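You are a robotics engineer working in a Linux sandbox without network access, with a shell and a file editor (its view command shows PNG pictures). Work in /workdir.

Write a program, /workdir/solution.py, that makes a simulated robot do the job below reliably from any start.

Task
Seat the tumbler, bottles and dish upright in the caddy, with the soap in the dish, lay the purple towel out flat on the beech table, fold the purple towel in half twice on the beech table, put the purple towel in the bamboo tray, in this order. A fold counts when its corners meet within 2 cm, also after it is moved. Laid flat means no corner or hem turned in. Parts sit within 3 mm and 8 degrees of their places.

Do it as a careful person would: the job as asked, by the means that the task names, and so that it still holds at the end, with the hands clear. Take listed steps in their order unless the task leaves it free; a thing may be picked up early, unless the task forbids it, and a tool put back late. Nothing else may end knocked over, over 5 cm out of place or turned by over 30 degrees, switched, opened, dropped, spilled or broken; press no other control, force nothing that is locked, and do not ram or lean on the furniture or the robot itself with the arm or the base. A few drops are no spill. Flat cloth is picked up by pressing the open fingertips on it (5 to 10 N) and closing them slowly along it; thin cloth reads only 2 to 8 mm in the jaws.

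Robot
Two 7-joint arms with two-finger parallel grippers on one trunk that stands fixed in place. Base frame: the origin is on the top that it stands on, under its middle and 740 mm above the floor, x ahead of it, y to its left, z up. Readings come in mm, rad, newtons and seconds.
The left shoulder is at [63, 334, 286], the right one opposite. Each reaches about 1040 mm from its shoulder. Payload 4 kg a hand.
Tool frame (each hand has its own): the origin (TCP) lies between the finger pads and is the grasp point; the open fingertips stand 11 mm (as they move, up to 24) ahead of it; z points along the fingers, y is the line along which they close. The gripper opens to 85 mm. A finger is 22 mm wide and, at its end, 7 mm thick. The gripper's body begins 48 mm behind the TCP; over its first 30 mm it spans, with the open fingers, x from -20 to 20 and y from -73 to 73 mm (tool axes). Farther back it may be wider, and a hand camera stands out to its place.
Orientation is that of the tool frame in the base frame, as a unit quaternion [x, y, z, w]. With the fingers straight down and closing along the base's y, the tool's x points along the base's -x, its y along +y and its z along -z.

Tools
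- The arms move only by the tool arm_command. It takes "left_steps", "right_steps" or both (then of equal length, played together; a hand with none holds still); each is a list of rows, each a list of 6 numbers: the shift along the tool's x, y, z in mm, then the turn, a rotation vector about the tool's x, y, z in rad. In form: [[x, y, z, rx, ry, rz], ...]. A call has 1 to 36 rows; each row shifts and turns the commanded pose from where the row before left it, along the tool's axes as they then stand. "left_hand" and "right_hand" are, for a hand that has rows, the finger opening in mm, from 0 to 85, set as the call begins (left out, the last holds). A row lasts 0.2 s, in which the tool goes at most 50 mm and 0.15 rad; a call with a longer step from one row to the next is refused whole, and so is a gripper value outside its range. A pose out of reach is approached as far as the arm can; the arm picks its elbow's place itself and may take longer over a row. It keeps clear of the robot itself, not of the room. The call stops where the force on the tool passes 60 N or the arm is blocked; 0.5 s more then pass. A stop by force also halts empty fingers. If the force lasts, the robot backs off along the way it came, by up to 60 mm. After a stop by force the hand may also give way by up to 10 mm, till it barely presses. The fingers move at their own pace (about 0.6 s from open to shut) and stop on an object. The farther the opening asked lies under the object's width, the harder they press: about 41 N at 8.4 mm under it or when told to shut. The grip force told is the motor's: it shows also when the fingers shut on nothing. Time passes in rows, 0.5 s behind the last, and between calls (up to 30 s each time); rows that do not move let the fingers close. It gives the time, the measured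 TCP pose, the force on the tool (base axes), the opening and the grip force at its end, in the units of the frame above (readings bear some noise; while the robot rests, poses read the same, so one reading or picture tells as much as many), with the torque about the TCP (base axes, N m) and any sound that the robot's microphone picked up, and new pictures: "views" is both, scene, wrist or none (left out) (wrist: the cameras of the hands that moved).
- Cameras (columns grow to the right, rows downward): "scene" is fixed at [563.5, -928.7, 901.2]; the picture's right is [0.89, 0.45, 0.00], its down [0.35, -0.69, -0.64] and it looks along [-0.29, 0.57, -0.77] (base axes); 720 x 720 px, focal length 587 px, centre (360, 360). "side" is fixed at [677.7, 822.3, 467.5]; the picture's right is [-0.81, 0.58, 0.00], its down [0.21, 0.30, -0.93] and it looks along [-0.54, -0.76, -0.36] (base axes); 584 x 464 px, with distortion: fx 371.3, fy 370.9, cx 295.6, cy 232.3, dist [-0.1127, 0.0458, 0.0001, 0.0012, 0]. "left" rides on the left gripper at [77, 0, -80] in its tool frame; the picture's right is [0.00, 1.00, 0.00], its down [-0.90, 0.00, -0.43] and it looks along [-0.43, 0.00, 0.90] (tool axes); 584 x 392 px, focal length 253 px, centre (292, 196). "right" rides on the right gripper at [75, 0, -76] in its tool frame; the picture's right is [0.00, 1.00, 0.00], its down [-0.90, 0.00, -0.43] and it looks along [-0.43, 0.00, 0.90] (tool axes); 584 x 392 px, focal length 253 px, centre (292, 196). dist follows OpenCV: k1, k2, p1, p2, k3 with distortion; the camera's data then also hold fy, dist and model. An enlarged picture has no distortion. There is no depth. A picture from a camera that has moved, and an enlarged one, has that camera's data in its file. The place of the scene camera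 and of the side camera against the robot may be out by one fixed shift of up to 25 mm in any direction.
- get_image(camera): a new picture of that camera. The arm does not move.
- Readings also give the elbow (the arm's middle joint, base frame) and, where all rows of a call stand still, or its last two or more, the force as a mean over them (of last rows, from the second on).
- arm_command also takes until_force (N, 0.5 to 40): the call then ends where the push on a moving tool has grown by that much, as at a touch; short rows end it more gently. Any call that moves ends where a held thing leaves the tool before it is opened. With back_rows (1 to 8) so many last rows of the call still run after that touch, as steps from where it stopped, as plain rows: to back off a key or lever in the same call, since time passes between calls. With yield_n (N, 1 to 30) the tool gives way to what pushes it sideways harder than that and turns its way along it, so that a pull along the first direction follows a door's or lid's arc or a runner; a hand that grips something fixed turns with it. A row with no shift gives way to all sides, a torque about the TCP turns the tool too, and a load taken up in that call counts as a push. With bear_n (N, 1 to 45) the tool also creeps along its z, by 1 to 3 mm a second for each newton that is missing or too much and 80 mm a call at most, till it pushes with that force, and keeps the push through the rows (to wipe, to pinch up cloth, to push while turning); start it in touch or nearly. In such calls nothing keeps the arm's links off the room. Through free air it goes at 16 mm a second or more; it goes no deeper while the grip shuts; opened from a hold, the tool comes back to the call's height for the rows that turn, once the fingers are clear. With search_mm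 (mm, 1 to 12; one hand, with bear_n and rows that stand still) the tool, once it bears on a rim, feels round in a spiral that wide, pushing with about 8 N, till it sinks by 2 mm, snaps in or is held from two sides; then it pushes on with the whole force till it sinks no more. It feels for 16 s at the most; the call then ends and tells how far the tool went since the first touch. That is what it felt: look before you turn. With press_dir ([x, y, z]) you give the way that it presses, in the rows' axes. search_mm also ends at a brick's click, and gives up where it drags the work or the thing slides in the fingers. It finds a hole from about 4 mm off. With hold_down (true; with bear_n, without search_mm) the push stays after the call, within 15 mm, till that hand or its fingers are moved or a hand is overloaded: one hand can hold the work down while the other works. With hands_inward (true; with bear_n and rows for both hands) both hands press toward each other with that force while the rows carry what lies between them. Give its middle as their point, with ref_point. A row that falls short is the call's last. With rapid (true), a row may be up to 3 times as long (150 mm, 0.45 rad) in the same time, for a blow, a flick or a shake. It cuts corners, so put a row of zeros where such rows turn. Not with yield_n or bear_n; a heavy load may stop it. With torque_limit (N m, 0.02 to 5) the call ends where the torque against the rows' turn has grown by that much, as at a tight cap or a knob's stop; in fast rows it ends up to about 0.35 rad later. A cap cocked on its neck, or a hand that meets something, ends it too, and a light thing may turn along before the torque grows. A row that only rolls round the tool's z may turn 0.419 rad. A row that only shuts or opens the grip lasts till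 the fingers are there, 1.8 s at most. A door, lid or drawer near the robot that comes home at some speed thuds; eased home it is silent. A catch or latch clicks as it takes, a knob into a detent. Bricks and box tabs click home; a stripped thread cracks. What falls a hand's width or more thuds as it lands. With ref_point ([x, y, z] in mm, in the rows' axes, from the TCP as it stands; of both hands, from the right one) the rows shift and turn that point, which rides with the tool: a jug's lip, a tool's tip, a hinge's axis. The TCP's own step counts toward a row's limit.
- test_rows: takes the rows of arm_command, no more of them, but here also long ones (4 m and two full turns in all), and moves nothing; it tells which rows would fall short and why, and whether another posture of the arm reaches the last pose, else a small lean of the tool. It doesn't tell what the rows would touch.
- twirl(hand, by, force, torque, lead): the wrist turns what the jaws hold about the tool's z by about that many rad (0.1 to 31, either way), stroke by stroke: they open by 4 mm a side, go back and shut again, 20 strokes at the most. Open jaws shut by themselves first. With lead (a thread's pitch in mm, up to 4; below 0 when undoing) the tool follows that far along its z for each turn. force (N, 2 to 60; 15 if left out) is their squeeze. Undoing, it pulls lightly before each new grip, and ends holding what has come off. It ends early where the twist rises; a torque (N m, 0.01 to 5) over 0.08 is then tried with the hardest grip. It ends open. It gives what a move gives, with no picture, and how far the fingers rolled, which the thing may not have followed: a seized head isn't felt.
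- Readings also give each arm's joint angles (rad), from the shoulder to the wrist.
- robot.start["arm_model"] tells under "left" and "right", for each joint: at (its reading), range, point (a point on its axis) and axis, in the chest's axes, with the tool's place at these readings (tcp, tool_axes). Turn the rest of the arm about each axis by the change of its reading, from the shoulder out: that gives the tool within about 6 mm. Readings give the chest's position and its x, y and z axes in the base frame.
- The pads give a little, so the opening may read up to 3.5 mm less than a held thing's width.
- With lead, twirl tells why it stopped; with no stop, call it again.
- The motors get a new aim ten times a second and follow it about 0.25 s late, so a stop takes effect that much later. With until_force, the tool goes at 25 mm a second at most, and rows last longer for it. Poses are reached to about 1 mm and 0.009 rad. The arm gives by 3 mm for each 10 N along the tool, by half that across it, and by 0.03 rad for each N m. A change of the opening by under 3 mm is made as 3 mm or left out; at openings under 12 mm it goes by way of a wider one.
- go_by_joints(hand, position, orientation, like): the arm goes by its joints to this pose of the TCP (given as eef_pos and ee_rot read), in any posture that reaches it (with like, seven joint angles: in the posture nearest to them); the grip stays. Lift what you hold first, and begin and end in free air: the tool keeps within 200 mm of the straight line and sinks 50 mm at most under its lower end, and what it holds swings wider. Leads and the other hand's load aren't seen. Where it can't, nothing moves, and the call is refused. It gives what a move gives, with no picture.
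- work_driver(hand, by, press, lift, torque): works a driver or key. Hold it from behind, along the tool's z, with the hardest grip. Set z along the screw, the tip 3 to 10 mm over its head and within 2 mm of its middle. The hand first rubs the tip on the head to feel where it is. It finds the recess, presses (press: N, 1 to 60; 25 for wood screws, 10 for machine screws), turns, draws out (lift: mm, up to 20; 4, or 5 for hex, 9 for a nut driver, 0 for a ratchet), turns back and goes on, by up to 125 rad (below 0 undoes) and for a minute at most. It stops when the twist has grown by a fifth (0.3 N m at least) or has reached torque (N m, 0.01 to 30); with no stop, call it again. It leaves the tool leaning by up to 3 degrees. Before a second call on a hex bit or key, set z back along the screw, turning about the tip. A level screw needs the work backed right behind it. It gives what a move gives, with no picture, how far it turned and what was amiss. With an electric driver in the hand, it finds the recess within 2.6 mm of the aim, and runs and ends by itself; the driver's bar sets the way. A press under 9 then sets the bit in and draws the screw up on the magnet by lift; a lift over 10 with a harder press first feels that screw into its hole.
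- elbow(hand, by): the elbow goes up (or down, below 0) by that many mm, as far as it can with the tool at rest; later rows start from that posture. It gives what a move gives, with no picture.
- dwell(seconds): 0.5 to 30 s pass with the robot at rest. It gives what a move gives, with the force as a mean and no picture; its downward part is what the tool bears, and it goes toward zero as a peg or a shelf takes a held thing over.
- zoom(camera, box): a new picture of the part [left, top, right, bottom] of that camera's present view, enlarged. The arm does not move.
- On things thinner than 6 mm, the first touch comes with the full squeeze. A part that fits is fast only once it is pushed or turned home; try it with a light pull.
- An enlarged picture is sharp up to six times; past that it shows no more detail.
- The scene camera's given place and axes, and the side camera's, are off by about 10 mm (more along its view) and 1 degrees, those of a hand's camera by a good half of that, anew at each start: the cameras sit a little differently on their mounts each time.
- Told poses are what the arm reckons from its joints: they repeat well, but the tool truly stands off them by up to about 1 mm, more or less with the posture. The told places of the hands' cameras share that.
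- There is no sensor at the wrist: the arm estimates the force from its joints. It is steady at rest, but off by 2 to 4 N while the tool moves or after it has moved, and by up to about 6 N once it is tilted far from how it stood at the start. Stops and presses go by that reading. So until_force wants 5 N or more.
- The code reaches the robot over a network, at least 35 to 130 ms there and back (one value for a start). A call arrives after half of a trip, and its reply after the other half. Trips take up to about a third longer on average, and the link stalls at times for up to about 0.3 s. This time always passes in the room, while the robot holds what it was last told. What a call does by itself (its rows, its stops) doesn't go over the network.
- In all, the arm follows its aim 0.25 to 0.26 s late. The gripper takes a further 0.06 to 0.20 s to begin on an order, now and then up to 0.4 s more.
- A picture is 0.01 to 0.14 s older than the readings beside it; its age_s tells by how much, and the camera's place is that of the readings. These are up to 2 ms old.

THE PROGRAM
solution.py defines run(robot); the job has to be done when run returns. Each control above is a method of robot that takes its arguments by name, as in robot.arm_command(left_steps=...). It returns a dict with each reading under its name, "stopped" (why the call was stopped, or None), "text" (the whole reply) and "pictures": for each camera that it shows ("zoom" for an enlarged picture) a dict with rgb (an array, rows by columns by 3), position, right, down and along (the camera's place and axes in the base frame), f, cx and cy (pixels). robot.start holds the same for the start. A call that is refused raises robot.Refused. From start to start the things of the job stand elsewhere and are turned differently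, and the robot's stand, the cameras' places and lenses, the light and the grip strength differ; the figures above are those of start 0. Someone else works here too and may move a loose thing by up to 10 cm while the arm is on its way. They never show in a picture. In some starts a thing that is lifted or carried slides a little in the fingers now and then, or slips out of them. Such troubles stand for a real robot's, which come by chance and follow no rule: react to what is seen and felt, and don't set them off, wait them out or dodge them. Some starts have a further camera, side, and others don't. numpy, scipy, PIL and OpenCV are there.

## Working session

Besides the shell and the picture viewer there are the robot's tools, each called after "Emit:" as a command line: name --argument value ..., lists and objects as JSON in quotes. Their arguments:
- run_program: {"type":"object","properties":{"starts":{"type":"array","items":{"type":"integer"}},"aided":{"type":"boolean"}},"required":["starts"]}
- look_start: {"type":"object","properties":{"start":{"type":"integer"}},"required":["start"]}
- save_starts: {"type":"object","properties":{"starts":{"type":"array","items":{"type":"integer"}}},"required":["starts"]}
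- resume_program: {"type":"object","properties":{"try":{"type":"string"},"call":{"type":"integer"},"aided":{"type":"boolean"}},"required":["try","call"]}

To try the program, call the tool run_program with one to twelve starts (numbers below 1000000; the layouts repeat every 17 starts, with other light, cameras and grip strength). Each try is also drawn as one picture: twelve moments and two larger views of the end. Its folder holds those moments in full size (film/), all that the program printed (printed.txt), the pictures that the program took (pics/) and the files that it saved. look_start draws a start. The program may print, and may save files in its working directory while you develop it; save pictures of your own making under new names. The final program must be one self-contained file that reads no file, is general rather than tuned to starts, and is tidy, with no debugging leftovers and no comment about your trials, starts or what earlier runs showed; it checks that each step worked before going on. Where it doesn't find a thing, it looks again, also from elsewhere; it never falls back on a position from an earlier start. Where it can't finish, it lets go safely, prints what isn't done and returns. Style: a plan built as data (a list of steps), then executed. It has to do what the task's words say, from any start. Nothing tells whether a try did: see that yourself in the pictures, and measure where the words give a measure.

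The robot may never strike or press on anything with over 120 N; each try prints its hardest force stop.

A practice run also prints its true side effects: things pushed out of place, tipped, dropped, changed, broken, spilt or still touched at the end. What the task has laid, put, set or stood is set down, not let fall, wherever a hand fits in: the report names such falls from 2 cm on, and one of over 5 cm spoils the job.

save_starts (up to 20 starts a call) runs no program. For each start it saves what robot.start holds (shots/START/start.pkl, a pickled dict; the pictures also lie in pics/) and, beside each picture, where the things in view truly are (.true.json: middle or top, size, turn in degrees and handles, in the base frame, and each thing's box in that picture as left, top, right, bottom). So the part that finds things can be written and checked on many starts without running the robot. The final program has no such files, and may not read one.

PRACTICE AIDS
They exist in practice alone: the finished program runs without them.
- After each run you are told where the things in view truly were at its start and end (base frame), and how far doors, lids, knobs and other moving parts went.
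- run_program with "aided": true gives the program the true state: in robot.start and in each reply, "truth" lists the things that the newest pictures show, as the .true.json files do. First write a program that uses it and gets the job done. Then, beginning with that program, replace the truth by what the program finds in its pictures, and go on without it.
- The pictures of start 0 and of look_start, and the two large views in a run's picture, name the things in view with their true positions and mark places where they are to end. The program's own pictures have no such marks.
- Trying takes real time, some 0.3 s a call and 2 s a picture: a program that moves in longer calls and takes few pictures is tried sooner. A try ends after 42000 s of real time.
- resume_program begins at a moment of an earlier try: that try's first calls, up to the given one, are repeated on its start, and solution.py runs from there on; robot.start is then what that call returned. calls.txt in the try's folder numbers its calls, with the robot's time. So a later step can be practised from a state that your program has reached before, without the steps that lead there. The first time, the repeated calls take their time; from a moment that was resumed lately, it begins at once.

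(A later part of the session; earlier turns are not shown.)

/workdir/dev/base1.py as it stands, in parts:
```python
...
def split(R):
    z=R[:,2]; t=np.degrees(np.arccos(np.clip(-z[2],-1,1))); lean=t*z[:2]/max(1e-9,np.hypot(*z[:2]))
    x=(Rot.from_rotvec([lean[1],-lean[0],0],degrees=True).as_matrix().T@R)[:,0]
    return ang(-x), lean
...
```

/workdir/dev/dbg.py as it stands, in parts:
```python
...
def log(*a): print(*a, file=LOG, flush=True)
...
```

Emit:
run_program --starts '[102,45,46,47,48,49,50,51,52,53,54,55]' --aided true

```text
start 102: the program ran to its end; ended at 243 s after 142 calls; force stops 0; side effects: none; picture: runs/040_start102/film.png
truly, at the start (base frame, mm): bamboo caddy middle [273.0, -367.0, 22.0], turned -72.0 degrees; teal tumbler middle [206.0, -563.0, 50.0], turned -65.0 degrees; travel bottle middle [280.0, -485.0, 47.0], turned 92.0 degrees; travel bottle middle [292.0, -544.0, 47.0], turned 147.0 degrees; travel bottle middle [409.0, -617.0, 15.0], turned -173.0 degrees; china soap dish middle [475.0, -508.0, 15.0], turned 10.0 degrees; pink guest soap middle [357.0, -483.0, 20.0], turned 92.0 degrees; purple towel middle [302.0, -131.0, 22.0], its own corners [[408.0, -120.0, 3.0], [247.0, -200.0, 3.0], [180.0, -142.0, 14.0], [431.0, -62.0, 5.0]], 25% lying open; towel tray top [390.0, 270.0, 6.0], turned 80.0 degrees; boot dryer key middle [-136.0, -840.0, 190.0], slid to -0.0 (shut 0.0, open 4.0); grey parts board middle [331.0, -464.0, 3.0], turned 92.0 degrees
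truly, at the end (base frame, mm): bamboo caddy middle [273.0, -367.0, 22.0], turned -72.0 degrees; teal tumbler middle [373.0, -335.0, 62.0], turned -8.0 degrees; travel bottle middle [312.0, -338.0, 59.0], turned 157.0 degrees; travel bottle middle [244.0, -360.0, 59.0], turned -178.0 degrees; travel bottle middle [287.0, -379.0, 59.0], turned 57.0 degrees; china soap dish middle [182.0, -396.0, 27.0], turned 108.0 degrees; pink guest soap middle [182.0, -397.0, 37.0], turned 108.0 degrees; purple towel middle [302.0, -131.0, 22.0], its own corners [[408.0, -120.0, 3.0], [247.0, -200.0, 3.0], [180.0, -142.0, 14.0], [431.0, -62.0, 5.0]], 25% lying open; beech table top [180.0, -105.0, 0.0], turned 90.0 degrees; towel tray top [390.0, 270.0, 6.0], turned 80.0 degrees; grey parts board middle [331.0, -464.0, 3.0], turned 92.0 degrees; bamboo tray middle [390.0, 270.0, 18.0], turned 80.0 degrees; blue ceramic valve middle [320.0, -355.0, -166.0], turned 90.0 degrees; black seat seal middle [320.0, -290.0, -184.0], turned 90.0 degrees
truly, parts that move: boot dryer key slides from 0 (shut) to 4 (open) mm: -0 at the start, -0 to -0 on the way, -0 at the end
16 s, done: calibrate the hand cameras
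63 s, done: find the caddy and its parts
98 s, done: seat part 1 of 6 in the caddy
126 s, done: seat part 2 of 6 in the caddy
159 s, done: seat part 3 of 6 in the caddy
188 s, done: seat part 4 of 6 in the caddy
215 s, done: seat part 5 of 6 in the caddy
243 s, done: seat part 6 of 6 in the caddy
The job is done.
t 243

start 45: the program ran to its end; ended at 298 s after 158 calls; force stops 0; side effects: none; picture: runs/040_start45/film.png
truly, at the start (base frame, mm): bamboo caddy middle [311.0, -357.0, 22.0], turned -113.0 degrees; teal tumbler middle [192.0, -599.0, 47.0], turned 109.0 degrees; travel bottle middle [449.0, -536.0, 47.0], turned 56.0 degrees; travel bottle middle [155.0, -495.0, 15.0], turned 89.0 degrees; travel bottle middle [302.0, -631.0, 15.0], turned 5.0 degrees; china soap dish middle [532.0, -539.0, 15.0], turned -138.0 degrees; pink guest soap middle [392.0, -485.0, 20.0], turned 93.0 degrees; purple towel middle [302.0, -131.0, 22.0], its own corners [[408.0, -120.0, 3.0], [247.0, -200.0, 3.0], [180.0, -143.0, 14.0], [431.0, -62.0, 5.0]], 25% lying open; beech table top [180.0, -105.0, 0.0], turned 90.0 degrees; towel tray top [378.0, 290.0, 6.0], turned 93.0 degrees; boot dryer key middle [-136.0, -840.0, 190.0], slid to -0.0 (shut 0.0, open 4.0)
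truly, at the end (base frame, mm): bamboo caddy middle [311.0, -358.0, 22.0], turned -113.0 degrees; teal tumbler middle [407.0, -396.0, 64.0], turned -175.0 degrees; travel bottle middle [314.0, -374.0, 60.0], turned 59.0 degrees; travel bottle middle [360.0, -359.0, 59.0], turned 106.0 degrees; travel bottle middle [293.0, -330.0, 57.0], turned 16.0 degrees; china soap dish middle [224.0, -322.0, 24.0], turned -113.0 degrees; pink guest soap middle [223.0, -323.0, 34.0], turned 67.0 degrees; purple towel middle [302.0, -131.0, 22.0], its own corners [[408.0, -120.0, 3.0], [247.0, -200.0, 3.0], [180.0, -143.0, 14.0], [431.0, -62.0, 5.0]], 25% lying open; beech table top [180.0, -105.0, 0.0], turned 90.0 degrees; towel tray top [378.0, 290.0, 6.0], turned 93.0 degrees; grey parts board middle [366.0, -467.0, 3.0], turned 93.0 degrees; bamboo tray middle [378.0, 290.0, 18.0], turned 93.0 degrees
truly, parts that move: boot dryer key slides from 0 (shut) to 4 (open) mm: -0 at the start, -0 to -0 on the way, -0 at the end
16 s, done: calibrate the hand cameras
60 s, done: find the caddy and its parts
92 s, done: seat part 1 of 6 in the caddy
123 s, done: seat part 2 of 6 in the caddy
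199 s, done: seat part 3 of 6 in the caddy
234 s, done: seat part 4 of 6 in the caddy
262 s, done: seat part 5 of 6 in the caddy
298 s, done: seat part 6 of 6 in the caddy
The job is done.
t 298

start 46: the program ran to its end; ended at 317 s after 174 calls; force stops 0; side effects: none; picture: runs/040_start46/film.png
truly, at the start (base frame, mm): bamboo caddy middle [350.0, -380.0, 22.0], turned 87.0 degrees; teal tumbler middle [196.0, -555.0, 48.0], turned 6.0 degrees; travel bottle middle [264.0, -472.0, 47.0], turned 180.0 degrees; travel bottle middle [161.0, -485.0, 15.0], turned 92.0 degrees; travel bottle middle [327.0, -528.0, 47.0], turned 143.0 degrees; china soap dish middle [528.0, -493.0, 15.0], turned 34.0 degrees; pink guest soap middle [391.0, -486.0, 20.0], turned 93.0 degrees; purple towel middle [302.0, -131.0, 22.0], its own corners [[408.0, -120.0, 3.0], [247.0, -200.0, 3.0], [180.0, -143.0, 14.0], [431.0, -62.0, 5.0]], 25% lying open; beech table top [180.0, -105.0, 0.0], turned 90.0 degrees; towel tray top [383.0, 265.0, 6.0], turned 91.0 degrees; boot dryer key middle [-136.0, -840.0, 190.0], slid to -0.0 (shut 0.0, open 4.0); grey parts board middle [365.0, -467.0, 3.0], turned 93.0 degrees; bamboo tray middle [383.0, 265.0, 18.0], turned 91.0 degrees
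truly, at the end (base frame, mm): bamboo caddy middle [349.0, -380.0, 22.0], turned 87.0 degrees; teal tumbler middle [244.0, -375.0, 62.0], turned 108.0 degrees; travel bottle middle [302.0, -393.0, 59.0], turned -157.0 degrees; travel bottle middle [339.0, -363.0, 59.0], turned 31.0 degrees; travel bottle middle [375.0, -397.0, 59.0], turned 160.0 degrees; china soap dish middle [444.0, -384.0, 27.0], turned 88.0 degrees; pink guest soap middle [445.0, -384.0, 37.0], turned 88.0 degrees; purple towel middle [302.0, -131.0, 22.0], its own corners [[408.0, -120.0, 3.0], [247.0, -200.0, 3.0], [180.0, -143.0, 14.0], [431.0, -62.0, 5.0]], 25% lying open; beech table top [180.0, -105.0, 0.0], turned 90.0 degrees; towel tray top [383.0, 265.0, 6.0], turned 91.0 degrees; grey parts board middle [365.0, -467.0, 3.0], turned 93.0 degrees; bamboo tray middle [383.0, 265.0, 18.0], turned 91.0 degrees
truly, parts that move: boot dryer key slides from 0 (shut) to 4 (open) mm: -0 at the start, -0 to -0 on the way, -0 at the end
16 s, done: calibrate the hand cameras
90 s, done: find the caddy and its parts
125 s, done: seat part 1 of 6 in the caddy
160 s, done: seat part 2 of 6 in the caddy
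230 s, done: seat part 3 of 6 in the caddy
258 s, done: seat part 4 of 6 in the caddy
287 s, done: seat part 5 of 6 in the caddy
317 s, done: seat part 6 of 6 in the caddy
The job is done.
t 317

start 47: the program ran to its end; ended at 241 s after 142 calls; force stops 0; side effects: none; picture: runs/040_start47/film.png
truly, at the start (base frame, mm): bamboo caddy middle [379.0, -420.0, 22.0], turned 92.0 degrees; teal tumbler middle [237.0, -604.0, 48.0], turned 167.0 degrees; travel bottle middle [330.0, -505.0, 47.0], turned 92.0 degrees; travel bottle middle [233.0, -511.0, 47.0], turned -107.0 degrees; travel bottle middle [451.0, -638.0, 15.0], turned -175.0 degrees; china soap dish middle [524.0, -527.0, 15.0], turned 11.0 degrees; pink guest soap middle [415.0, -537.0, 20.0], turned 69.0 degrees; purple towel middle [302.0, -131.0, 22.0], its own corners [[408.0, -120.0, 3.0], [247.0, -200.0, 3.0], [180.0, -142.0, 14.0], [431.0, -62.0, 5.0]], 25% lying open; beech table top [180.0, -105.0, 0.0], turned 90.0 degrees; towel tray top [375.0, 288.0, 6.0], turned 91.0 degrees; grey parts board middle [381.0, -483.0, 3.0], turned 92.0 degrees
truly, at the end (base frame, mm): bamboo caddy middle [379.0, -418.0, 22.0], turned 92.0 degrees; teal tumbler middle [274.0, -423.0, 62.0], turned -157.0 degrees; travel bottle middle [406.0, -433.0, 59.0], turned 105.0 degrees; travel bottle middle [333.0, -435.0, 59.0], turned -40.0 degrees; travel bottle middle [368.0, -403.0, 59.0], turned -3.0 degrees; china soap dish middle [473.0, -414.0, 27.0], turned 92.0 degrees; pink guest soap middle [472.0, -413.0, 37.0], turned 93.0 degrees; purple towel middle [302.0, -131.0, 22.0], its own corners [[408.0, -120.0, 3.0], [247.0, -200.0, 3.0], [180.0, -142.0, 14.0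], [431.0, -62.0, 5.0]], 25% lying open; beech table top [180.0, -105.0, 0.0], turned 90.0 degrees; towel tray top [375.0, 288.0, 6.0], turned 91.0 degrees; grey parts board middle [381.0, -484.0, 3.0], turned 92.0 degrees; bamboo tray middle [375.0, 288.0, 18.0], turned 91.0 degrees
truly, parts that move: boot dryer key slides from 0 (shut) to 4 (open) mm: -0 at the start, -0 to -0 on the way, -0 at the end
16 s, done: calibrate the hand cameras
60 s, done: find the caddy and its parts
89 s, done: seat part 1 of 6 in the caddy
123 s, done: seat part 2 of 6 in the caddy
151 s, done: seat part 3 of 6 in the caddy
180 s, done: seat part 4 of 6 in the caddy
213 s, done: seat part 5 of 6 in the caddy
241 s, done: seat part 6 of 6 in the caddy
The job is done.
t 241

start 48: the program ran to its end; ended at 966 s after 573 calls; force stops 0; side effects: none; picture: runs/040_start48/film.png
truly, at the start (base frame, mm): bamboo caddy middle [290.0, -367.0, 22.0], turned -85.0 degrees; teal tumbler middle [307.0, -508.0, 50.0], turned -112.0 degrees; travel bottle middle [474.0, -462.0, 47.0], turned -72.0 degrees; travel bottle middle [211.0, -461.0, 47.0], turned -110.0 degrees; travel bottle middle [195.0, -587.0, 41.0], turned 176.0 degrees; china soap dish middle [419.0, -588.0, 13.0], turned 42.0 degrees; pink guest soap middle [544.0, -587.0, 14.0], turned -56.0 degrees; purple towel middle [302.0, -131.0, 22.0], its own corners [[408.0, -120.0, 3.0], [247.0, -200.0, 3.0], [180.0, -143.0, 14.0], [431.0, -62.0, 5.0]], 25% lying open; towel tray top [383.0, 262.0, 6.0], turned 96.0 degrees; grey parts board middle [354.0, -460.0, 3.0], turned 99.0 degrees; bamboo tray middle [383.0, 262.0, 18.0], turned 96.0 degrees
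truly, at the end (base frame, mm): bamboo caddy middle [289.0, -361.0, 22.0], turned -85.0 degrees; teal tumbler middle [307.0, -508.0, 50.0], turned -112.0 degrees; travel bottle middle [436.0, -587.0, 41.0], turned -125.0 degrees; travel bottle middle [300.0, -371.0, 60.0], turned -93.0 degrees; travel bottle middle [480.0, -517.0, 47.0], turned -148.0 degrees; china soap dish middle [194.0, -367.0, 26.0], turned 95.0 degrees; pink guest soap middle [191.0, -366.0, 36.0], turned -85.0 degrees; purple towel middle [302.0, -131.0, 22.0], its own corners [[408.0, -120.0, 3.0], [247.0, -200.0, 3.0], [180.0, -143.0, 14.0], [431.0, -62.0, 5.0]], 25% lying open; beech table top [180.0, -105.0, 0.0], turned 90.0 degrees; towel tray top [383.0, 262.0, 6.0], turned 96.0 degrees; bamboo tray middle [383.0, 262.0, 18.0], turned 96.0 degrees; grey parts board middle [354.0, -460.0, 3.0], turned 99.0 degrees
truly, parts that move: boot dryer key slides from 0 (shut) to 4 (open) mm: -0 at the start, -0 to -0 on the way, -0 at the end
16 s, done: calibrate the hand cameras
59 s, done: find the caddy and its parts
89 s, done: seat part 1 of 6 in the caddy
121 s, done: seat part 2 of 6 in the caddy
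150 s, done: seat part 3 of 6 in the caddy
179 s, done: seat part 4 of 6 in the caddy
Step "seat part 5 of 6 in the caddy": no further part went into a seat
Step "seat part 5 of 6 in the caddy": no further part went into a seat
Step "seat part 5 of 6 in the caddy": no further part went into a seat
Not done: seat part 5 of 6 in the caddy; seat part 6 of 6 in the caddy.
t 966

start 49: the program ran to its end; ended at 276 s after 159 calls; force stops 0; side effects: none; picture: runs/040_start49/film.png
truly, at the start (base frame, mm): bamboo caddy middle [369.0, -411.0, 22.0], turned 86.0 degrees; teal tumbler middle [183.0, -573.0, 48.0], turned -44.0 degrees; travel bottle middle [152.0, -488.0, 15.0], turned -92.0 degrees; travel bottle middle [267.0, -480.0, 47.0], turned 178.0 degrees; travel bottle middle [381.0, -561.0, 47.0], turned 86.0 degrees; china soap dish middle [296.0, -581.0, 14.0], turned -86.0 degrees; pink guest soap middle [455.0, -572.0, 20.0], turned 62.0 degrees; purple towel middle [302.0, -131.0, 22.0], its own corners [[408.0, -120.0, 3.0], [247.0, -200.0, 3.0], [180.0, -142.0, 14.0], [431.0, -62.0, 5.0]], 25% lying open; beech table top [180.0, -105.0, 0.0], turned 90.0 degrees; towel tray top [393.0, 283.0, 6.0], turned 79.0 degrees
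truly, at the end (base frame, mm): bamboo caddy middle [369.0, -411.0, 22.0], turned 86.0 degrees; teal tumbler middle [264.0, -404.0, 62.0], turned 27.0 degrees; travel bottle middle [394.0, -428.0, 59.0], turned -146.0 degrees; travel bottle middle [322.0, -424.0, 59.0], turned -155.0 degrees; travel bottle middle [361.0, -394.0, 59.0], turned 114.0 degrees; china soap dish middle [465.0, -416.0, 27.0], turned -93.0 degrees; pink guest soap middle [466.0, -417.0, 37.0], turned 87.0 degrees; purple towel middle [302.0, -131.0, 22.0], its own corners [[408.0, -120.0, 3.0], [247.0, -200.0, 3.0], [180.0, -142.0, 14.0], [431.0, -62.0, 5.0]], 25% lying open; beech table top [180.0, -105.0, 0.0], turned 90.0 degrees; towel tray top [393.0, 283.0, 6.0], turned 79.0 degrees; grey parts board middle [365.0, -474.0, 3.0], turned 86.0 degrees; bamboo tray middle [393.0, 283.0, 18.0], turned 79.0 degrees
16 s, done: calibrate the hand cameras
62 s, done: find the caddy and its parts
92 s, done: seat part 1 of 6 in the caddy
130 s, done: seat part 2 of 6 in the caddy
192 s, done: seat part 3 of 6 in the caddy
222 s, done: seat part 4 of 6 in the caddy
249 s, done: seat part 5 of 6 in the caddy
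276 s, done: seat part 6 of 6 in the caddy
The job is done.
t 276

start 50: the program ran to its end; ended at 324 s after 194 calls; force stops 0; side effects: none; picture: runs/040_start50/film.png
truly, at the start (base frame, mm): bamboo caddy middle [352.0, -383.0, 22.0], turned -81.0 degrees; teal tumbler middle [257.0, -577.0, 50.0], turned 104.0 degrees; travel bottle middle [311.0, -494.0, 47.0], turned 107.0 degrees; travel bottle middle [231.0, -516.0, 47.0], turned -50.0 degrees; travel bottle middle [375.0, -534.0, 47.0], turned 160.0 degrees; china soap dish middle [507.0, -496.0, 15.0], turned 126.0 degrees; pink guest soap middle [384.0, -472.0, 20.0], turned 107.0 degrees; purple towel middle [302.0, -131.0, 22.0], its own corners [[408.0, -120.0, 3.0], [247.0, -200.0, 3.0], [180.0, -143.0, 14.0], [431.0, -62.0, 5.0]], 25% lying open; beech table top [180.0, -105.0, 0.0], turned 90.0 degrees; towel tray top [371.0, 255.0, 6.0], turned 92.0 degrees; grey parts board middle [355.0, -460.0, 3.0], turned 107.0 degrees; bamboo tray middle [371.0, 255.0, 18.0], turned 92.0 degrees
truly, at the end (base frame, mm): bamboo caddy middle [352.0, -383.0, 22.0], turned -81.0 degrees; teal tumbler middle [456.0, -366.0, 62.0], turned 154.0 degrees; travel bottle middle [324.0, -372.0, 59.0], turned 144.0 degrees; travel bottle middle [395.0, -360.0, 59.0], turned -5.0 degrees; travel bottle middle [365.0, -397.0, 59.0], turned -160.0 degrees; china soap dish middle [258.0, -399.0, 27.0], turned 100.0 degrees; pink guest soap middle [256.0, -399.0, 37.0], turned 100.0 degrees; purple towel middle [302.0, -131.0, 22.0], its own corners [[408.0, -120.0, 3.0], [247.0, -200.0, 3.0], [180.0, -143.0, 14.0], [431.0, -62.0, 5.0]], 25% lying open; beech table top [180.0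, -105.0, 0.0], turned 90.0 degrees; towel tray top [371.0, 255.0, 6.0], turned 92.0 degrees; grey parts board middle [355.0, -460.0, 3.0], turned 107.0 degrees; bamboo tray middle [371.0, 255.0, 18.0], turned 92.0 degrees
16 s, done: calibrate the hand cameras
64 s, done: find the caddy and its parts
94 s, done: seat part 1 of 6 in the caddy
123 s, done: seat part 2 of 6 in the caddy
Step "seat part 3 of 6 in the caddy": stopped in row 4 (right hand): the held thing left the tool; the commanded pose is now the measured one
Step "seat part 3 of 6 in the caddy": stopped in row 7 (right hand): the held thing left the tool; the commanded pose is now the measured one
233 s, done: seat part 3 of 6 in the caddy
261 s, done: seat part 4 of 6 in the caddy
290 s, done: seat part 5 of 6 in the caddy
323 s, done: seat part 6 of 6 in the caddy
The job is done.
t 323

start 51: the program ran to its end; ended at 300 s after 168 calls; force stops 0; side effects: none; picture: runs/040_start51/film.png
truly, at the start (base frame, mm): bamboo caddy middle [273.0, -367.0, 22.0], turned -72.0 degrees; teal tumbler middle [206.0, -563.0, 50.0], turned -65.0 degrees; travel bottle middle [280.0, -485.0, 47.0], turned 92.0 degrees; travel bottle middle [292.0, -544.0, 47.0], turned 147.0 degrees; travel bottle middle [409.0, -617.0, 15.0], turned -173.0 degrees; china soap dish middle [475.0, -508.0, 15.0], turned 10.0 degrees; pink guest soap middle [357.0, -483.0, 20.0], turned 92.0 degrees; purple towel middle [302.0, -131.0, 22.0], its own corners [[408.0, -120.0, 3.0], [247.0, -200.0, 3.0], [180.0, -142.0, 14.0], [431.0, -62.0, 5.0]], 25% lying open; beech table top [180.0, -105.0, 0.0], turned 90.0 degrees; towel tray top [390.0, 270.0, 6.0], turned 80.0 degrees; grey parts board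 middle [331.0, -464.0, 3.0], turned 92.0 degrees
truly, at the end (base frame, mm): bamboo caddy middle [273.0, -367.0, 22.0], turned -72.0 degrees; teal tumbler middle [374.0, -334.0, 62.0], turned 1.0 degrees; travel bottle middle [312.0, -338.0, 59.0], turned 125.0 degrees; travel bottle middle [288.0, -379.0, 59.0], turned -151.0 degrees; travel bottle middle [243.0, -359.0, 59.0], turned 159.0 degrees; china soap dish middle [183.0, -397.0, 27.0], turned 108.0 degrees; pink guest soap middle [183.0, -398.0, 37.0], turned 108.0 degrees; purple towel middle [302.0, -131.0, 22.0], its own corners [[408.0, -120.0, 3.0], [247.0, -200.0, 3.0], [180.0, -142.0, 14.0], [431.0, -62.0, 5.0]], 25% lying open; beech table top [180.0, -105.0, 0.0], turned 90.0 degrees; towel tray top [390.0, 270.0, 6.0], turned 80.0 degrees; grey parts board middle [331.0, -464.0, 3.0], turned 92.0 degrees; bamboo tray middle [390.0, 270.0, 18.0], turned 80.0 degrees
truly, parts that move: boot dryer key slides from 0 (shut) to 4 (open) mm: -0 at the start, -0 to -0 on the way, -0 at the end
17 s, done: calibrate the hand cameras
64 s, done: find the caddy and its parts
100 s, done: seat part 1 of 6 in the caddy
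Step "seat part 2 of 6 in the caddy": stopped in row 5 (right hand): the held thing left the tool; the commanded pose is now the measured one
169 s, done: seat part 2 of 6 in the caddy
206 s, done: seat part 3 of 6 in the caddy
236 s, done: seat part 4 of 6 in the caddy
269 s, done: seat part 5 of 6 in the caddy
300 s, done: seat part 6 of 6 in the caddy
The job is done.
t 300

start 52: the program ran to its end; ended at 280 s after 145 calls; force stops 0; side effects: none; picture: runs/040_start52/film.png
truly, at the start (base frame, mm): bamboo caddy middle [273.0, -390.0, 22.0], turned -100.0 degrees; teal tumbler middle [225.0, -599.0, 47.0], turned 7.0 degrees; travel bottle middle [301.0, -490.0, 47.0], turned 90.0 degrees; travel bottle middle [388.0, -548.0, 47.0], turned 101.0 degrees; travel bottle middle [498.0, -631.0, 15.0], turned -6.0 degrees; china soap dish middle [471.0, -516.0, 15.0], turned 90.0 degrees; pink guest soap middle [378.0, -491.0, 20.0], turned 90.0 degrees; purple towel middle [302.0, -131.0, 22.0], its own corners [[408.0, -120.0, 3.0], [247.0, -200.0, 3.0], [180.0, -143.0, 14.0], [431.0, -62.0, 5.0]], 25% lying open; beech table top [180.0, -105.0, 0.0], turned 90.0 degrees; towel tray top [396.0, 253.0, 6.0], turned 91.0 degrees; grey parts board middle [354.0, -471.0, 3.0], turned 90.0 degrees
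truly, at the end (base frame, mm): bamboo caddy middle [275.0, -395.0, 22.0], turned -100.0 degrees; teal tumbler middle [379.0, -414.0, 62.0], turned 70.0 degrees; travel bottle middle [324.0, -388.0, 59.0], turned 115.0 degrees; travel bottle middle [283.0, -413.0, 59.0], turned 129.0 degrees; travel bottle middle [253.0, -375.0, 59.0], turned -33.0 degrees; china soap dish middle [181.0, -379.0, 27.0], turned 80.0 degrees; pink guest soap middle [181.0, -378.0, 37.0], turned -100.0 degrees; purple towel middle [302.0, -131.0, 22.0], its own corners [[408.0, -120.0, 3.0], [247.0, -200.0, 3.0], [180.0, -143.0, 14.0], [431.0, -62.0, 5.0]], 25% lying open; beech table top [180.0, -105.0, 0.0], turned 90.0 degrees; towel tray top [396.0, 253.0, 6.0], turned 91.0 degrees; grey parts board middle [354.0, -471.0, 3.0], turned 90.0 degrees; bamboo tray middle [396.0, 253.0, 18.0], turned 91.0 degrees
truly, parts that move: boot dryer key slides from 0 (shut) to 4 (open) mm: -0 at the start, -0 to -0 on the way, -0 at the end
20 s, done: calibrate the hand cameras
65 s, done: find the caddy and its parts
115 s, done: seat part 1 of 6 in the caddy
153 s, done: seat part 2 of 6 in the caddy
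189 s, done: seat part 3 of 6 in the caddy
219 s, done: seat part 4 of 6 in the caddy
250 s, done: seat part 5 of 6 in the caddy
280 s, done: seat part 6 of 6 in the caddy
The job is done.
t 280

start 53: the program ran to its end; ended at 239 s after 142 calls; force stops 0; side effects: none; picture: runs/040_start53/film.png
truly, at the start (base frame, mm): bamboo caddy middle [384.0, -378.0, 22.0], turned 85.0 degrees; teal tumbler middle [220.0, -476.0, 50.0], turned 62.0 degrees; travel bottle middle [325.0, -457.0, 47.0], turned 85.0 degrees; travel bottle middle [421.0, -540.0, 47.0], turned -1.0 degrees; travel bottle middle [367.0, -536.0, 47.0], turned -9.0 degrees; china soap dish middle [525.0, -496.0, 15.0], turned 113.0 degrees; pink guest soap middle [402.0, -464.0, 20.0], turned 85.0 degrees; purple towel middle [302.0, -131.0, 22.0], its own corners [[408.0, -120.0, 3.0], [247.0, -200.0, 3.0], [180.0, -143.0, 14.0], [431.0, -62.0, 5.0]], 25% lying open; beech table top [180.0, -105.0, 0.0], turned 90.0 degrees; towel tray top [380.0, 256.0, 6.0], turned 88.0 degrees; grey parts board middle [378.0, -442.0, 3.0], turned 85.0 degrees; bamboo tray middle [380.0, 256.0, 18.0], turned 88.0 degrees
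truly, at the end (base frame, mm): bamboo caddy middle [385.0, -377.0, 22.0], turned 85.0 degrees; teal tumbler middle [282.0, -368.0, 62.0], turned 106.0 degrees; travel bottle middle [377.0, -360.0, 59.0], turned 102.0 degrees; travel bottle middle [338.0, -389.0, 59.0], turned 45.0 degrees; travel bottle middle [410.0, -395.0, 59.0], turned -2.0 degrees; china soap dish middle [480.0, -385.0, 27.0], turned 85.0 degrees; pink guest soap middle [479.0, -384.0, 37.0], turned 85.0 degrees; purple towel middle [302.0, -131.0, 22.0], its own corners [[408.0, -120.0, 3.0], [247.0, -200.0, 3.0], [180.0, -143.0, 14.0], [431.0, -62.0, 5.0]], 25% lying open; beech table top [180.0, -105.0, 0.0], turned 90.0 degrees; towel tray top [380.0, 256.0, 6.0], turned 88.0 degrees; grey parts board middle [379.0, -441.0, 3.0], turned 85.0 degrees; bamboo tray middle [380.0, 256.0, 18.0], turned 88.0 degrees
16 s, done: calibrate the hand cameras
60 s, done: find the caddy and its parts
92 s, done: seat part 1 of 6 in the caddy
122 s, done: seat part 2 of 6 in the caddy
152 s, done: seat part 3 of 6 in the caddy
181 s, done: seat part 4 of 6 in the caddy
210 s, done: seat part 5 of 6 in the caddy
239 s, done: seat part 6 of 6 in the caddy
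The job is done.
t 239

start 54: the program ran to its end; ended at 374 s after 209 calls; force stops 0; side effects: none; picture: runs/040_start54/film.png
truly, at the start (base frame, mm): bamboo caddy middle [319.0, -377.0, 22.0], turned 66.0 degrees; teal tumbler middle [243.0, -520.0, 50.0], turned 90.0 degrees; travel bottle middle [244.0, -629.0, 15.0], turned 175.0 degrees; travel bottle middle [322.0, -598.0, 41.0], turned 22.0 degrees; travel bottle middle [313.0, -526.0, 47.0], turned -18.0 degrees; china soap dish middle [413.0, -574.0, 15.0], turned 148.0 degrees; pink guest soap middle [529.0, -596.0, 16.0], turned -77.0 degrees; purple towel middle [302.0, -131.0, 22.0], its own corners [[408.0, -120.0, 3.0], [247.0, -200.0, 3.0], [180.0, -143.0, 14.0], [431.0, -62.0, 5.0]], 25% lying open; towel tray top [399.0, 254.0, 6.0], turned 91.0 degrees; boot dryer key middle [-136.0, -840.0, 190.0], slid to -0.0 (shut 0.0, open 4.0); grey parts board middle [368.0, -474.0, 3.0], turned 90.0 degrees; bamboo tray middle [399.0, 254.0, 18.0], turned 91.0 degrees
truly, at the end (base frame, mm): bamboo caddy middle [322.0, -350.0, 21.0], turned 49.0 degrees; teal tumbler middle [243.0, -280.0, 58.0], turned 153.0 degrees; travel bottle middle [326.0, -329.0, 57.0], turned 22.0 degrees; travel bottle middle [277.0, -330.0, 57.0], turned 42.0 degrees; travel bottle middle [332.0, -377.0, 59.0], turned -43.0 degrees; china soap dish middle [395.0, -412.0, 29.0], turned -131.0 degrees; pink guest soap middle [396.0, -412.0, 39.0], turned -132.0 degrees; purple towel middle [302.0, -131.0, 22.0], its own corners [[408.0, -120.0, 3.0], [247.0, -200.0, 3.0], [180.0, -143.0, 14.0], [431.0, -62.0, 5.0]], 25% lying open; beech table top [180.0, -105.0, 0.0], turned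 90.0 degrees; towel tray top [399.0, 254.0, 6.0], turned 91.0 degrees; grey parts board middle [368.0, -474.0, 3.0], turned 90.0 degrees; bamboo tray middle [399.0, 254.0, 18.0], turned 91.0 degrees
truly, parts that move: boot dryer key slides from 0 (shut) to 4 (open) mm: -0 at the start, -0 to -0 on the way, -0 at the end
17 s, done: calibrate the hand cameras
64 s, done: find the caddy and its parts
Step "seat part 1 of 6 in the caddy": the caddy is not where it was
Step "seat part 1 of 6 in the caddy": stopped in row 15 (right hand): the held thing left the tool; the commanded pose is now the measured one
167 s, done: seat part 1 of 6 in the caddy
203 s, done: seat part 2 of 6 in the caddy
235 s, done: seat part 3 of 6 in the caddy
266 s, done: seat part 4 of 6 in the caddy
297 s, done: seat part 5 of 6 in the caddy
Step "seat part 6 of 6 in the caddy": stopped in row 4 (right hand): the held thing left the tool; the commanded pose is now the measured one
374 s, done: seat part 6 of 6 in the caddy
The job is done.
t 374

start 55: the program ran to its end; ended at 240 s after 143 calls; force stops 0; side effects: none; picture: runs/040_start55/film.png
truly, at the start (base frame, mm): bamboo caddy middle [351.0, -465.0, 22.0], turned 88.0 degrees; teal tumbler middle [221.0, -568.0, 50.0], turned 88.0 degrees; travel bottle middle [398.0, -678.0, 41.0], turned -75.0 degrees; travel bottle middle [373.0, -626.0, 47.0], turned 178.0 degrees; travel bottle middle [349.0, -544.0, 47.0], turned 53.0 degrees; china soap dish middle [510.0, -590.0, 14.0], turned 12.0 degrees; pink guest soap middle [87.0, -694.0, 14.0], turned -4.0 degrees; purple towel middle [302.0, -231.0, 22.0], its own corners [[408.0, -220.0, 3.0], [247.0, -300.0, 3.0], [180.0, -243.0, 14.0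], [431.0, -162.0, 5.0]], 25% lying open; towel tray top [400.0, 165.0, 6.0], turned 92.0 degrees; grey parts board middle [348.0, -529.0, 3.0], turned 88.0 degrees; bamboo tray middle [400.0, 165.0, 18.0], turned 92.0 degrees
truly, at the end (base frame, mm): bamboo caddy middle [350.0, -466.0, 22.0], turned 87.0 degrees; teal tumbler middle [245.0, -461.0, 62.0], turned 116.0 degrees; travel bottle middle [341.0, -450.0, 59.0], turned -36.0 degrees; travel bottle middle [375.0, -484.0, 59.0], turned -176.0 degrees; travel bottle middle [303.0, -480.0, 59.0], turned 56.0 degrees; china soap dish middle [444.0, -471.0, 27.0], turned 87.0 degrees; pink guest soap middle [444.0, -470.0, 37.0], turned 88.0 degrees; purple towel middle [302.0, -231.0, 22.0], its own corners [[408.0, -220.0, 3.0], [247.0, -300.0, 3.0], [180.0, -243.0, 14.0], [431.0, -162.0, 5.0]], 25% lying open; beech table top [180.0, -205.0, 0.0], turned 90.0 degrees; towel tray top [400.0, 165.0, 6.0], turned 92.0 degrees; grey parts board middle [348.0, -529.0, 3.0], turned 88.0 degrees; bamboo tray middle [400.0, 165.0, 18.0], turned 92.0 degrees; blue ceramic valve middle [320.0, -455.0, -166.0], turned 90.0 degrees; black seat seal middle [320.0, -390.0, -184.0], turned 90.0 degrees; chrome mixer body middle [258.0, -205.0, -161.0], turned 90.0 degrees
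16 s, done: calibrate the hand cameras
60 s, done: find the caddy and its parts
89 s, done: seat part 1 of 6 in the caddy
119 s, done: seat part 2 of 6 in the caddy
147 s, done: seat part 3 of 6 in the caddy
176 s, done: seat part 4 of 6 in the caddy
211 s, done: seat part 5 of 6 in the caddy
240 s, done: seat part 6 of 6 in the caddy
The job is done.
t 240
```

```bash
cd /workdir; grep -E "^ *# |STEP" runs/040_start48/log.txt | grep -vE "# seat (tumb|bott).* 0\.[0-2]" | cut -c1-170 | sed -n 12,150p
```

```text
   # caddy cadd[289,-367,20]t0.4/0 e(-1.1,0.5,-1.6)y0.3 0.92
   # seat dish[195,-375,27]t0.3/0 e(0.1,0.9,-0.4)y0.2 0.99
   # seat soap[195,-375,36]t0.4/0 e(-348.9,212.0,21.9)y-28.7 0.00
STEP seat part 2 of 6 in the caddy 89
   # part soap[544,-586,13]t0.0/0 e(-0.1,0.6,-0.9)y-0.5 0.98
   # plan soap c20 to [ 195. -375.   36.] t0 lean 22/22 yaw -146/-175 h(30, 155)
   # above soap[543,-587,13]t0.7/0 e(-1.2,0.2,-1.3)y-0.4 1.00
   # grip 38.10 22.90
   # entry [ 0.2  0.1 21.5] soap[194,-375,57]t0.3/0 e(0.1,0.1,-0.6)y-0.6
   # short [-0.1 -0.2  0.5]
   # caddy cadd[289,-367,20]t0.5/0 e(-1.1,0.2,-1.6)y0.4 0.87
   # seat dish[195,-375,26]t0.9/0 e(-0.1,0.9,-0.7)y0.0 0.88
   # seat soap[194,-375,37]t0.2/0 e(1.2,-0.2,0.0)y-0.7 0.97
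STEP seat part 3 of 6 in the caddy 121
   # part bott[210,-460,46]t0.0/0 e(-0.5,0.9,-0.6) 0.67
   # plan bottle c14 to [ 301. -381.   57.] t0 lean 12/12 yaw 142/170 h(30, 75)
   # above bott[209,-460,45]t0.2/0 e(-1.5,1.2,-1.6) 0.61
   # grip 30.00 17.40
   # caddy cadd[289,-367,20]t0.5/0 e(-1.3,0.2,-1.7)y0.3 0.92
   # entry [-0.4 -0.1 27.9] bott[300,-381,85]t0.5/0 e(-0.5,-0.4,-0.7)
   # short [ 0.3 -0.2  1.1]
   # caddy cadd[289,-366,20]t0.4/0 e(-0.7,0.7,-1.7)y0.4 0.74
   # seat bott[301,-381,58]t0.7/0 e(-0.7,0.9,-0.6) 0.67
   # seat dish[195,-375,25]t0.1/0 e(-0.4,1.0,-2.1)y-0.0 0.80
   # seat soap[194,-375,37]t0.3/0 e(0.8,0.4,-0.3)y-0.4 0.98
STEP seat part 4 of 6 in the caddy 150
   # part bott[474,-461,46]t0.0/0 e(-0.2,0.6,-0.9) 0.61
   # plan bottle c11 to [ 334. -346.   57.] t0 lean 0/0 yaw 161/-160 h(30, 75)
   # above bott[474,-461,46]t0.1/0 e(-0.4,0.6,-1.0) 0.59
   # grip 29.70 17.50
   # caddy cadd[289,-366,20]t0.4/0 e(-0.9,0.5,-1.5)y0.2 0.89
   # entry [ 0.4 -0.3 28.4] bott[334,-346,86]t0.4/1 e(-0.7,-0.1,-1.3)
   # short [-0.4 -0.3  0.5]
   # caddy cadd[289,-367,21]t0.4/0 e(-0.6,0.3,-0.6)y0.3 0.70
   # seat bott[301,-381,59]t0.4/0 e(-0.8,0.9,0.5) 0.64
   # seat bott[334,-347,59]t0.4/0 e(-0.8,0.5,-0.4) 0.76
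   # seat dish[195,-375,26]t0.6/0 e(-0.0,0.8,-0.5)y0.0 0.77
   # seat soap[195,-375,38]t0.3/0 e(1.6,0.1,1.1)y-0.7 0.97
STEP seat part 5 of 6 in the caddy 179
   # part bott[195,-586,40]t0.0/0 e(-0.2,0.7,-0.5) 0.75
   # plan bottle c15 to [ 263. -353.   58.] t0 lean 12/12 yaw 121/155 h(30, 45)
   # above bott[194,-585,39]t0.3/0 e(-1.1,1.6,-1.8) 0.73
   # grip 29.70 17.70
   # caddy cadd[290,-367,21]t0.4/0 e(-0.5,0.3,-0.6)y0.3 0.57
   # entry [ 0.  -0.3 28.4] bott[263,-353,87]t0.6/0 e(-0.4,0.0,-1.3)
   # short [-0.  -0.3 -0.2]
   # caddy cadd[289,-365,21]t9.0/8 e(-0.9,-0.1,-0.6)y0.2 0.66
   # seat bott[261,-346,56]t8.4/8 e(-0.9,0.3,-0.2) 0.60
   # seat bott[299,-373,61]t7.7/8 e(-1.2,0.8,-0.4) 0.77
   # seat bott[333,-338,56]t7.5/8 e(-0.4,0.7,-0.9) 0.75
   # seat dish[194,-372,25]t7.4/8 e(-0.7,0.8,-0.8)y-0.1 0.78
   # seat soap[192,-369,34]t9.0/8 e(-1.4,1.7,-1.9)y-0.2 0.98
   # part soap[193,-370,35]t6.3/8 e(-0.5,1.2,-1.2)y-0.9 0.69
   # plan bottle c16 to [ 480. -587.   41.] t0 lean 10/12 yaw 155/149 h(120, 75)
   # above bott[260,-346,55]t8.6/8 e(-1.6,0.3,-1.2) 0.54
   # grip 29.70 17.40
   # part soap[192,-370,35]t6.2/8 e(-0.6,1.4,-0.9)y-0.8 0.82
   # plan bottle c10 to [ 480. -447.   41.] t0 lean 9/0 yaw -160/164 h(60, 45)
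   # above bott[299,-373,60]t7.8/8 e(-1.0,0.7,-0.8) 0.53
   # grip 29.70 17.50
   # part soap[193,-369,36]t7.6/8 e(-0.5,0.7,0.0)y-0.4 0.74
   # plan bottle c10 to [ 435. -517.   41.] t0 lean 9/0 yaw -145/153 h(60, 45)
   # above bott[332,-339,56]t8.5/8 e(-1.2,-0.5,-1.2) 0.70
   # grip 30.30 18.20
   # part soap[192,-369,35]t6.7/8 e(-0.9,0.8,-1.1)y-0.8 0.81
   # plan soap c21 to [ 194. -371.   35.] t9 lean 28/31 yaw -176/-177 h(30, 45)
   # above soap[192,-369,36]t7.1/8 e(-1.0,0.6,-0.0)y-0.7 0.88
   # grip 38.10 23.40
   # entry [ 0.1 -0.2 21. ] soap[192,-367,56]t8.8/10 e(-0.8,-0.4,-1.5)y-0.4
   # short [ 0.3 -0.5  1.5]
   # caddy cadd[289,-364,21]t7.9/8 e(-0.2,0.9,-1.4)y0.2 0.86
   # seat dish[194,-372,25]t7.1/8 e(-0.7,0.4,-1.3)y-0.5 0.78
   # seat soap[194,-370,36]t7.7/8 e(0.5,0.3,-0.0)y0.3 0.81
   # part bott[480,-447,47]t0.0/0 e(-0.4,1.1,-0.5) 0.62
   # plan bottle c10 to [ 300. -374.   60.] t8 lean 0/8 yaw 168/-160 h(30, 75)
   # above bott[479,-447,46]t0.2/0 e(-0.7,0.9,-0.5) 0.59
   # grip 30.00 17.90
   # caddy cadd[288,-364,21]t7.9/8 e(-0.6,0.5,-1.5)y0.3 0.92
   # entry [ 0.9  0.2 28.1] bott[300,-370,87]t8.1/9 e(-0.1,-0.2,-0.7)
   # short [-0.2  0.3  1.1]
   # caddy cadd[289,-364,21]t8.6/8 e(-0.2,0.9,-0.8)y0.2 0.79
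   # seat bott[299,-373,61]t7.5/8 e(-0.9,1.4,-0.4) 0.78
   # seat dish[195,-371,26]t7.4/8 e(-0.4,0.8,0.0)y-0.4 0.87
   # seat soap[192,-368,34]t8.7/8 e(-1.0,1.8,-2.0)y0.5 0.98
   # TROUBLE no further part went into a seat
   # caddy cadd[289,-364,21]t8.6/8 e(-0.3,0.7,-1.0)y0.2 0.82
   # seat bott[299,-373,60]t7.2/8 e(-1.1,1.3,-1.0) 0.77
   # seat dish[194,-371,25]t7.0/8 e(-0.9,0.6,-0.5)y-0.2 0.82
   # seat soap[191,-368,33]t8.8/8 e(-1.5,1.7,-2.7)y0.7 0.98
   # survey cadd[289,-364,21]t8.6/8 e(-0.3,0.7,-1.0)y0.2 True tumb[306,-509,48]t1.7/0 e(-0.7,-0.5,-2.2) bott[300,-374,60]t8.6/8 e(-0.5,0.3,-0.9) bott[480,-586,42]t1.1/0 e
STEP seat part 5 of 6 in the caddy 365
   # part soap[193,-369,36]t7.4/8 e(-0.2,1.2,-0.5)y0.3 0.75
   # plan bottle c10 to [ 480. -447.   41.] t0 lean 9/0 yaw -160/164 h(60, 45)
   # above bott[298,-374,59]t8.1/8 e(-1.5,0.1,-1.8) 0.71
   # grip 29.70 17.10
   # part soap[192,-369,35]t6.9/8 e(-0.6,1.4,-1.0)y-0.1 0.80
   # plan soap c21 to [ 194. -370.   34.] t9 lean 27/30 yaw -177/-177 h(30, 45)
   # above soap[192,-369,36]t7.4/8 e(-0.5,1.3,0.3)y0.3 0.89
   # grip 38.10 23.20
   # entry [-0.3 -0.  20.4] soap[191,-367,55]t8.7/11 e(-0.7,0.6,-1.2)y-0.7
   # short [ 0.7 -0.3  1.9]
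   # caddy cadd[289,-364,21]t8.1/8 e(-0.3,0.1,-0.9)y0.3 0.90
   # seat dish[194,-371,25]t7.2/8 e(-0.7,0.6,-0.6)y-0.2 0.89
   # seat soap[192,-369,34]t8.2/8 e(-0.7,1.4,-1.9)y-0.1 0.98
   # part bott[480,-447,47]t0.0/0 e(-0.6,0.4,-0.3) 0.64
   # plan bottle c10 to [ 300. -374.   60.] t8 lean 0/8 yaw 165/-160 h(30, 75)
   # above bott[480,-447,46]t0.1/0 e(-1.0,0.3,-0.8) 0.59
   # grip 29.70 17.30
   # caddy cadd[289,-364,21]t8.1/8 e(-0.3,-0.1,-1.1)y0.4 0.94
   # entry [-0.1 -0.6 27.7] bott[299,-370,87]t8.0/9 e(0.1,-0.4,-0.6)
   # short [0.4 0.  0.7]
   # caddy cadd[289,-364,21]t8.1/8 e(-0.3,0.0,-0.7)y0.3 0.79
   # seat bott[299,-373,61]t7.2/8 e(-1.6,0.9,-0.3) 0.73
   # seat dish[194,-372,25]t7.5/8 e(-1.3,0.4,-1.4)y-0.1 0.66
   # seat soap[192,-368,34]t8.2/8 e(-1.0,1.5,-2.1)y0.0 0.98
STEP seat part 5 of 6 in the caddy 451
   # part bott[436,-515,46]t0.0/0 e(-0.5,0.8,-0.9) 0.64
   # plan bottle c11 to [ 333. -339.   56.] t8 lean 0/8 yaw 160/-160 h(30, 75)
   # above bott[435,-516,46]t0.1/0 e(-0.9,0.5,-0.9) 0.66
   # grip 30.00 17.80
   # caddy cadd[289,-364,21]t8.0/8 e(-0.5,0.3,-0.8)y0.2 0.94
   # entry [-0.4  0.  27.9] bott[332,-335,84]t8.3/10 e(-0.3,0.2,-1.4)
   # short [ 0.3 -0.   0.3]
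   # caddy cadd[289,-364,22]t8.5/8 e(-0.0,0.2,-0.5)y0.2 0.75
   # seat bott[299,-373,61]t7.5/8 e(-0.8,0.5,-0.3) 0.77
   # seat bott[333,-337,56]t7.3/8 e(-0.4,1.5,-0.9) 0.76
   # seat dish[194,-371,26]t7.4/8 e(-0.7,1.0,-0.4)y-0.5 0.83
   # seat soap[192,-368,34]t8.6/8 e(-0.8,1.9,-1.8)y-0.1 0.98
STEP seat part 5 of 6 in the caddy 485
   # part bott[480,-585,40]t0.0/0 e(-0.0,0.8,-0.7) 0.64
   # plan bottle c16 to [ 261. -345.   55.] t9 lean 12/10 yaw 148/155 h(30, 155)
   # above bott[479,-585,40]t0.1/0 e(-0.7,1.1,-1.2) 0.70
   # grip 29.10 17.20
   # caddy cadd[289,-364,22]t8.5/8 e(0.1,-0.1,-0.5)y0.3 0.56
   # entry [ 1.1 -0.7 28.3] bott[262,-342,84]t8.6/8 e(-1.2,0.1,-0.4)
   # short [-0.3  0.1  0.5]
   # caddy cadd[289,-364,21]t8.6/8 e(-0.0,0.0,-0.9)y0.3 0.62
   # seat bott[261,-346,56]t8.3/8 e(-0.5,0.4,-0.2) 0.56
   # seat bott[299,-372,61]t7.4/8 e(-0.9,0.6,-0.4) 0.72
```

```bash
cd /workdir; cat > /tmp/b5.py <<'E'
import re,glob,numpy as np
np.set_printoptions(precision=1,suppress=True,linewidth=200)
for d in sorted(glob.glob('/workdir/runs/040_*')):
    L=[l for l in open(d+'/log.txt') if l.strip().startswith('# seat')]
    rows=[]
    for a,b in zip(L,L[1:]):
        if 'seat dish' in a and 'seat soap' in b and float(b.split()[-1])>0.5:
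            g=lambda l:(np.array(eval(re.search(r'\[.*?\]',l).group(0)),float),np.array(eval(re.search(r'e(\(.*?\))',l).group(1))))
            (pd,ed),(ps,es)=g(a),g(b)
            rows.append(np.r_[es-ed,ed,(np.round(ps-es)-np.round(pd-ed))[:2]])
    r=np.array(rows); print(d[-3:],len(r),'rel err',r[:,:3].mean(0),'sd',r[:,:3].std(0),'dish err',r[:,3:6].mean(0),'true offs',r[:,6:].astype(int).tolist()[:12])
E
python3 /tmp/b5.py; ls runs/040_start48 | head; ls runs/040_start48/pics | head -5; grep -E "^ *# |STEP" runs/040_start54/log.txt | grep -vE "# seat .* 0\.[0-2]" | cut -c1-200 | sed -n 1,34p
```

```text
102 5 rel err [0.7 0.3 0.3] sd [0.3 0.2 0.4] dish err [ 1.  -1.2  1.6] true offs [[0, -1], [0, -1], [0, -1], [0, -1], [0, -1]]
t45 5 rel err [1.4 0.7 0.4] sd [0.3 0.2 0.5] dish err [-0.3 -0.7  1.5] true offs [[-1, -1], [-1, -1], [-1, -1], [-1, -1], [-1, -1]]
t46 1 rel err [-1.1 -0.3  1.2] sd [0. 0. 0.] dish err [ 0.5  0.6 -1.6] true offs [[1, 0]]
t47 1 rel err [ 0.7 -0.6  0.2] sd [0. 0. 0.] dish err [-0.9 -0.1 -1. ] true offs [[-1, 1]]
t48 24 rel err [ 0.3  0.5 -0.6] sd [0.9 0.7 1.5] dish err [-0.7  0.7 -0.8] true offs [[-2, 1], [-2, 1], [-2, 1], [-2, 2], [-1, 2], [-2, 2], [-3, 2], [-2, 2], [-2, 2], [-2, 2], [-2, 2], [-3, 4]]
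t49 1 rel err [-1.2  0.4  1.7] sd [0. 0. 0.] dish err [ 0.  -0.4 -3. ] true offs [[1, -1]]
t50 7 rel err [ 0.8 -0.6  0.9] sd [0.1 0.1 0.2] dish err [-0.5 -0.3 -0.9] true offs [[-2, 0], [-2, 0], [-2, 0], [-2, 0], [-2, 0], [-2, 0], [-2, 0]]
t51 5 rel err [1.5 0.6 1.5] sd [0.3 0.2 0.5] dish err [ 0.8 -0.4  1.7] true offs [[1, -1], [0, -2], [0, -1], [-1, -1], [0, -2]]
t52 5 rel err [ 1.  -0.7  0.6] sd [0.5 0.1 0.2] dish err [ 0.   0.  -0.9] true offs [[1, 1], [0, 1], [-1, 1], [0, 1], [0, 1]]
t53 1 rel err [-0.4  0.1  0.8] sd [0. 0. 0.] dish err [ 1.3  0.1 -0.2] true offs [[-1, 1]]
t54 1 rel err [-0.1 -1.2 -1.5] sd [0. 0. 0.] dish err [0.5 0.5 2.6] true offs [[2, 0]]
t55 1 rel err [-0.1 -0.6  0.6] sd [0. 0. 0.] dish err [ 0.  -0.1 -0.5] true offs [[0, 1]]
002_act_calibrate.pkl
002_act_calibrate.png
003_act_calibrate.pkl
003_act_calibrate.png
005_act_calibrate.pkl
005_act_calibrate.png
006_act_calibrate.pkl
006_act_calibrate.png
008_act_calibrate.pkl
008_act_calibrate.png
000_left.json
000_left.png
000_right.json
000_right.png
000_scene.json
STEP calibrate the hand cameras 0
STEP find the caddy and its parts 17
   # survey cadd[320,-377,22]t0.6/0 e(1.2,-0.3,-0.5)y0.2 True tumb[242,-520,47]t1.5/0 e(-1.3,-0.4,-3.4) bott[245,-630,15]t90.2/90 e(0.6,-0.6,0.1) bott[322,-599,43]t0.6/0 e(0.0,-1.1,2.2) bott[312,-526,
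STEP seat part 1 of 6 in the caddy 64
   # part tumb[243,-520,51]t0.0/0 e(-0.0,-0.1,0.9) 0.78
   # plan tumbler c14 to [ 224. -335.   62.] t0 lean 12/12 yaw 129/171 h(30, 45)
   # above tumb[243,-520,50]t0.7/0 e(-0.3,-0.1,-0.2) 0.88
   # grip 53.20 24.00
   # caddy cadd[323,-376,22]t0.1/2 e(2.1,-26.5,1.1)y18.8 0.08
   # TROUBLE the caddy is not where it was
   # caddy cadd[315,-375,21]t0.3/2 e(-6.3,-24.7,0.2)y18.1 0.05
   # caddy cadd[323,-351,22]t1.8/2 e(1.6,-0.5,1.1)y0.2 0.98
   # survey cadd[323,-351,22]t1.8/2 e(1.6,-0.5,1.1)y0.2 True tumb[243,-523,47]t1.4/0 e(-1.1,-0.2,-2.8) bott[245,-629,17]t91.1/90 e(1.0,-0.2,2.2) bott[313,-526,50]t0.3/0 e(-0.0,0.4,2.5) bott[322,-598,4
STEP seat part 1 of 6 in the caddy 121
   # part tumb[245,-523,51]t0.0/0 e(0.8,0.1,0.8) 0.79
   # plan tumbler c14 to [ 244. -279.   59.] t2 lean 12/12 yaw 137/-162 h(30, 45)
   # above tumb[244,-523,50]t0.6/0 e(0.4,0.4,-0.1) 0.88
   # grip 53.60 28.00
   # TROUBLE stopped in row 15 (right hand): the held thing left the tool; the commanded pose is now the measured one
   # caddy cadd[322,-350,22]t2.2/2 e(1.0,-0.2,0.9)y-0.2 0.93
   # seat tumb[246,-280,62]t3.2/2 e(3.7,0.0,3.9) 0.73
   # survey cadd[322,-350,22]t2.2/2 e(1.0,-0.2,0.9)y-0.2 True tumb[242,-280,59]t2.2/2 e(0.5,0.5,0.8) bott[245,-629,16]t90.4/90 e(0.7,-0.0,1.2) bott[322,-599,44]t0.3/0 e(0.3,-0.5,3.3) bott[313,-525,49]
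STEP seat part 2 of 6 in the caddy 167
   # part bott[245,-629,16]t89.9/90 e(0.5,-0.4,1.1) 0.73
   # plan bottle c24 to [ 324. -330.   58.] t2 lean 27/63 yaw -96/-177 h(120, 45)
   # above bott[245,-630,15]t88.9/90 e(0.9,-1.0,0.3) 0.73
   # grip 30.00 26.70
   # caddy cadd[324,-350,21]t2.6/2 e(2.9,0.4,0.4)y-0.2 0.75
   # entry [ 0.4  0.7 28.2] bott[326,-328,86]t2.7/3 e(0.9,0.1,0.8)
   # short [0.8 0.2 0.2]
   # caddy cadd[323,-350,22]t2.6/2 e(1.0,-0.1,0.8)y-0.2 0.79
   # seat tumb[246,-280,62]t3.5/2 e(3.3,-0.2,3.9) 0.74
   # seat bott[326,-329,59]t2.7/2 e(0.1,-0.1,2.4) 0.80
STEP seat part 3 of 6 in the caddy 203
```

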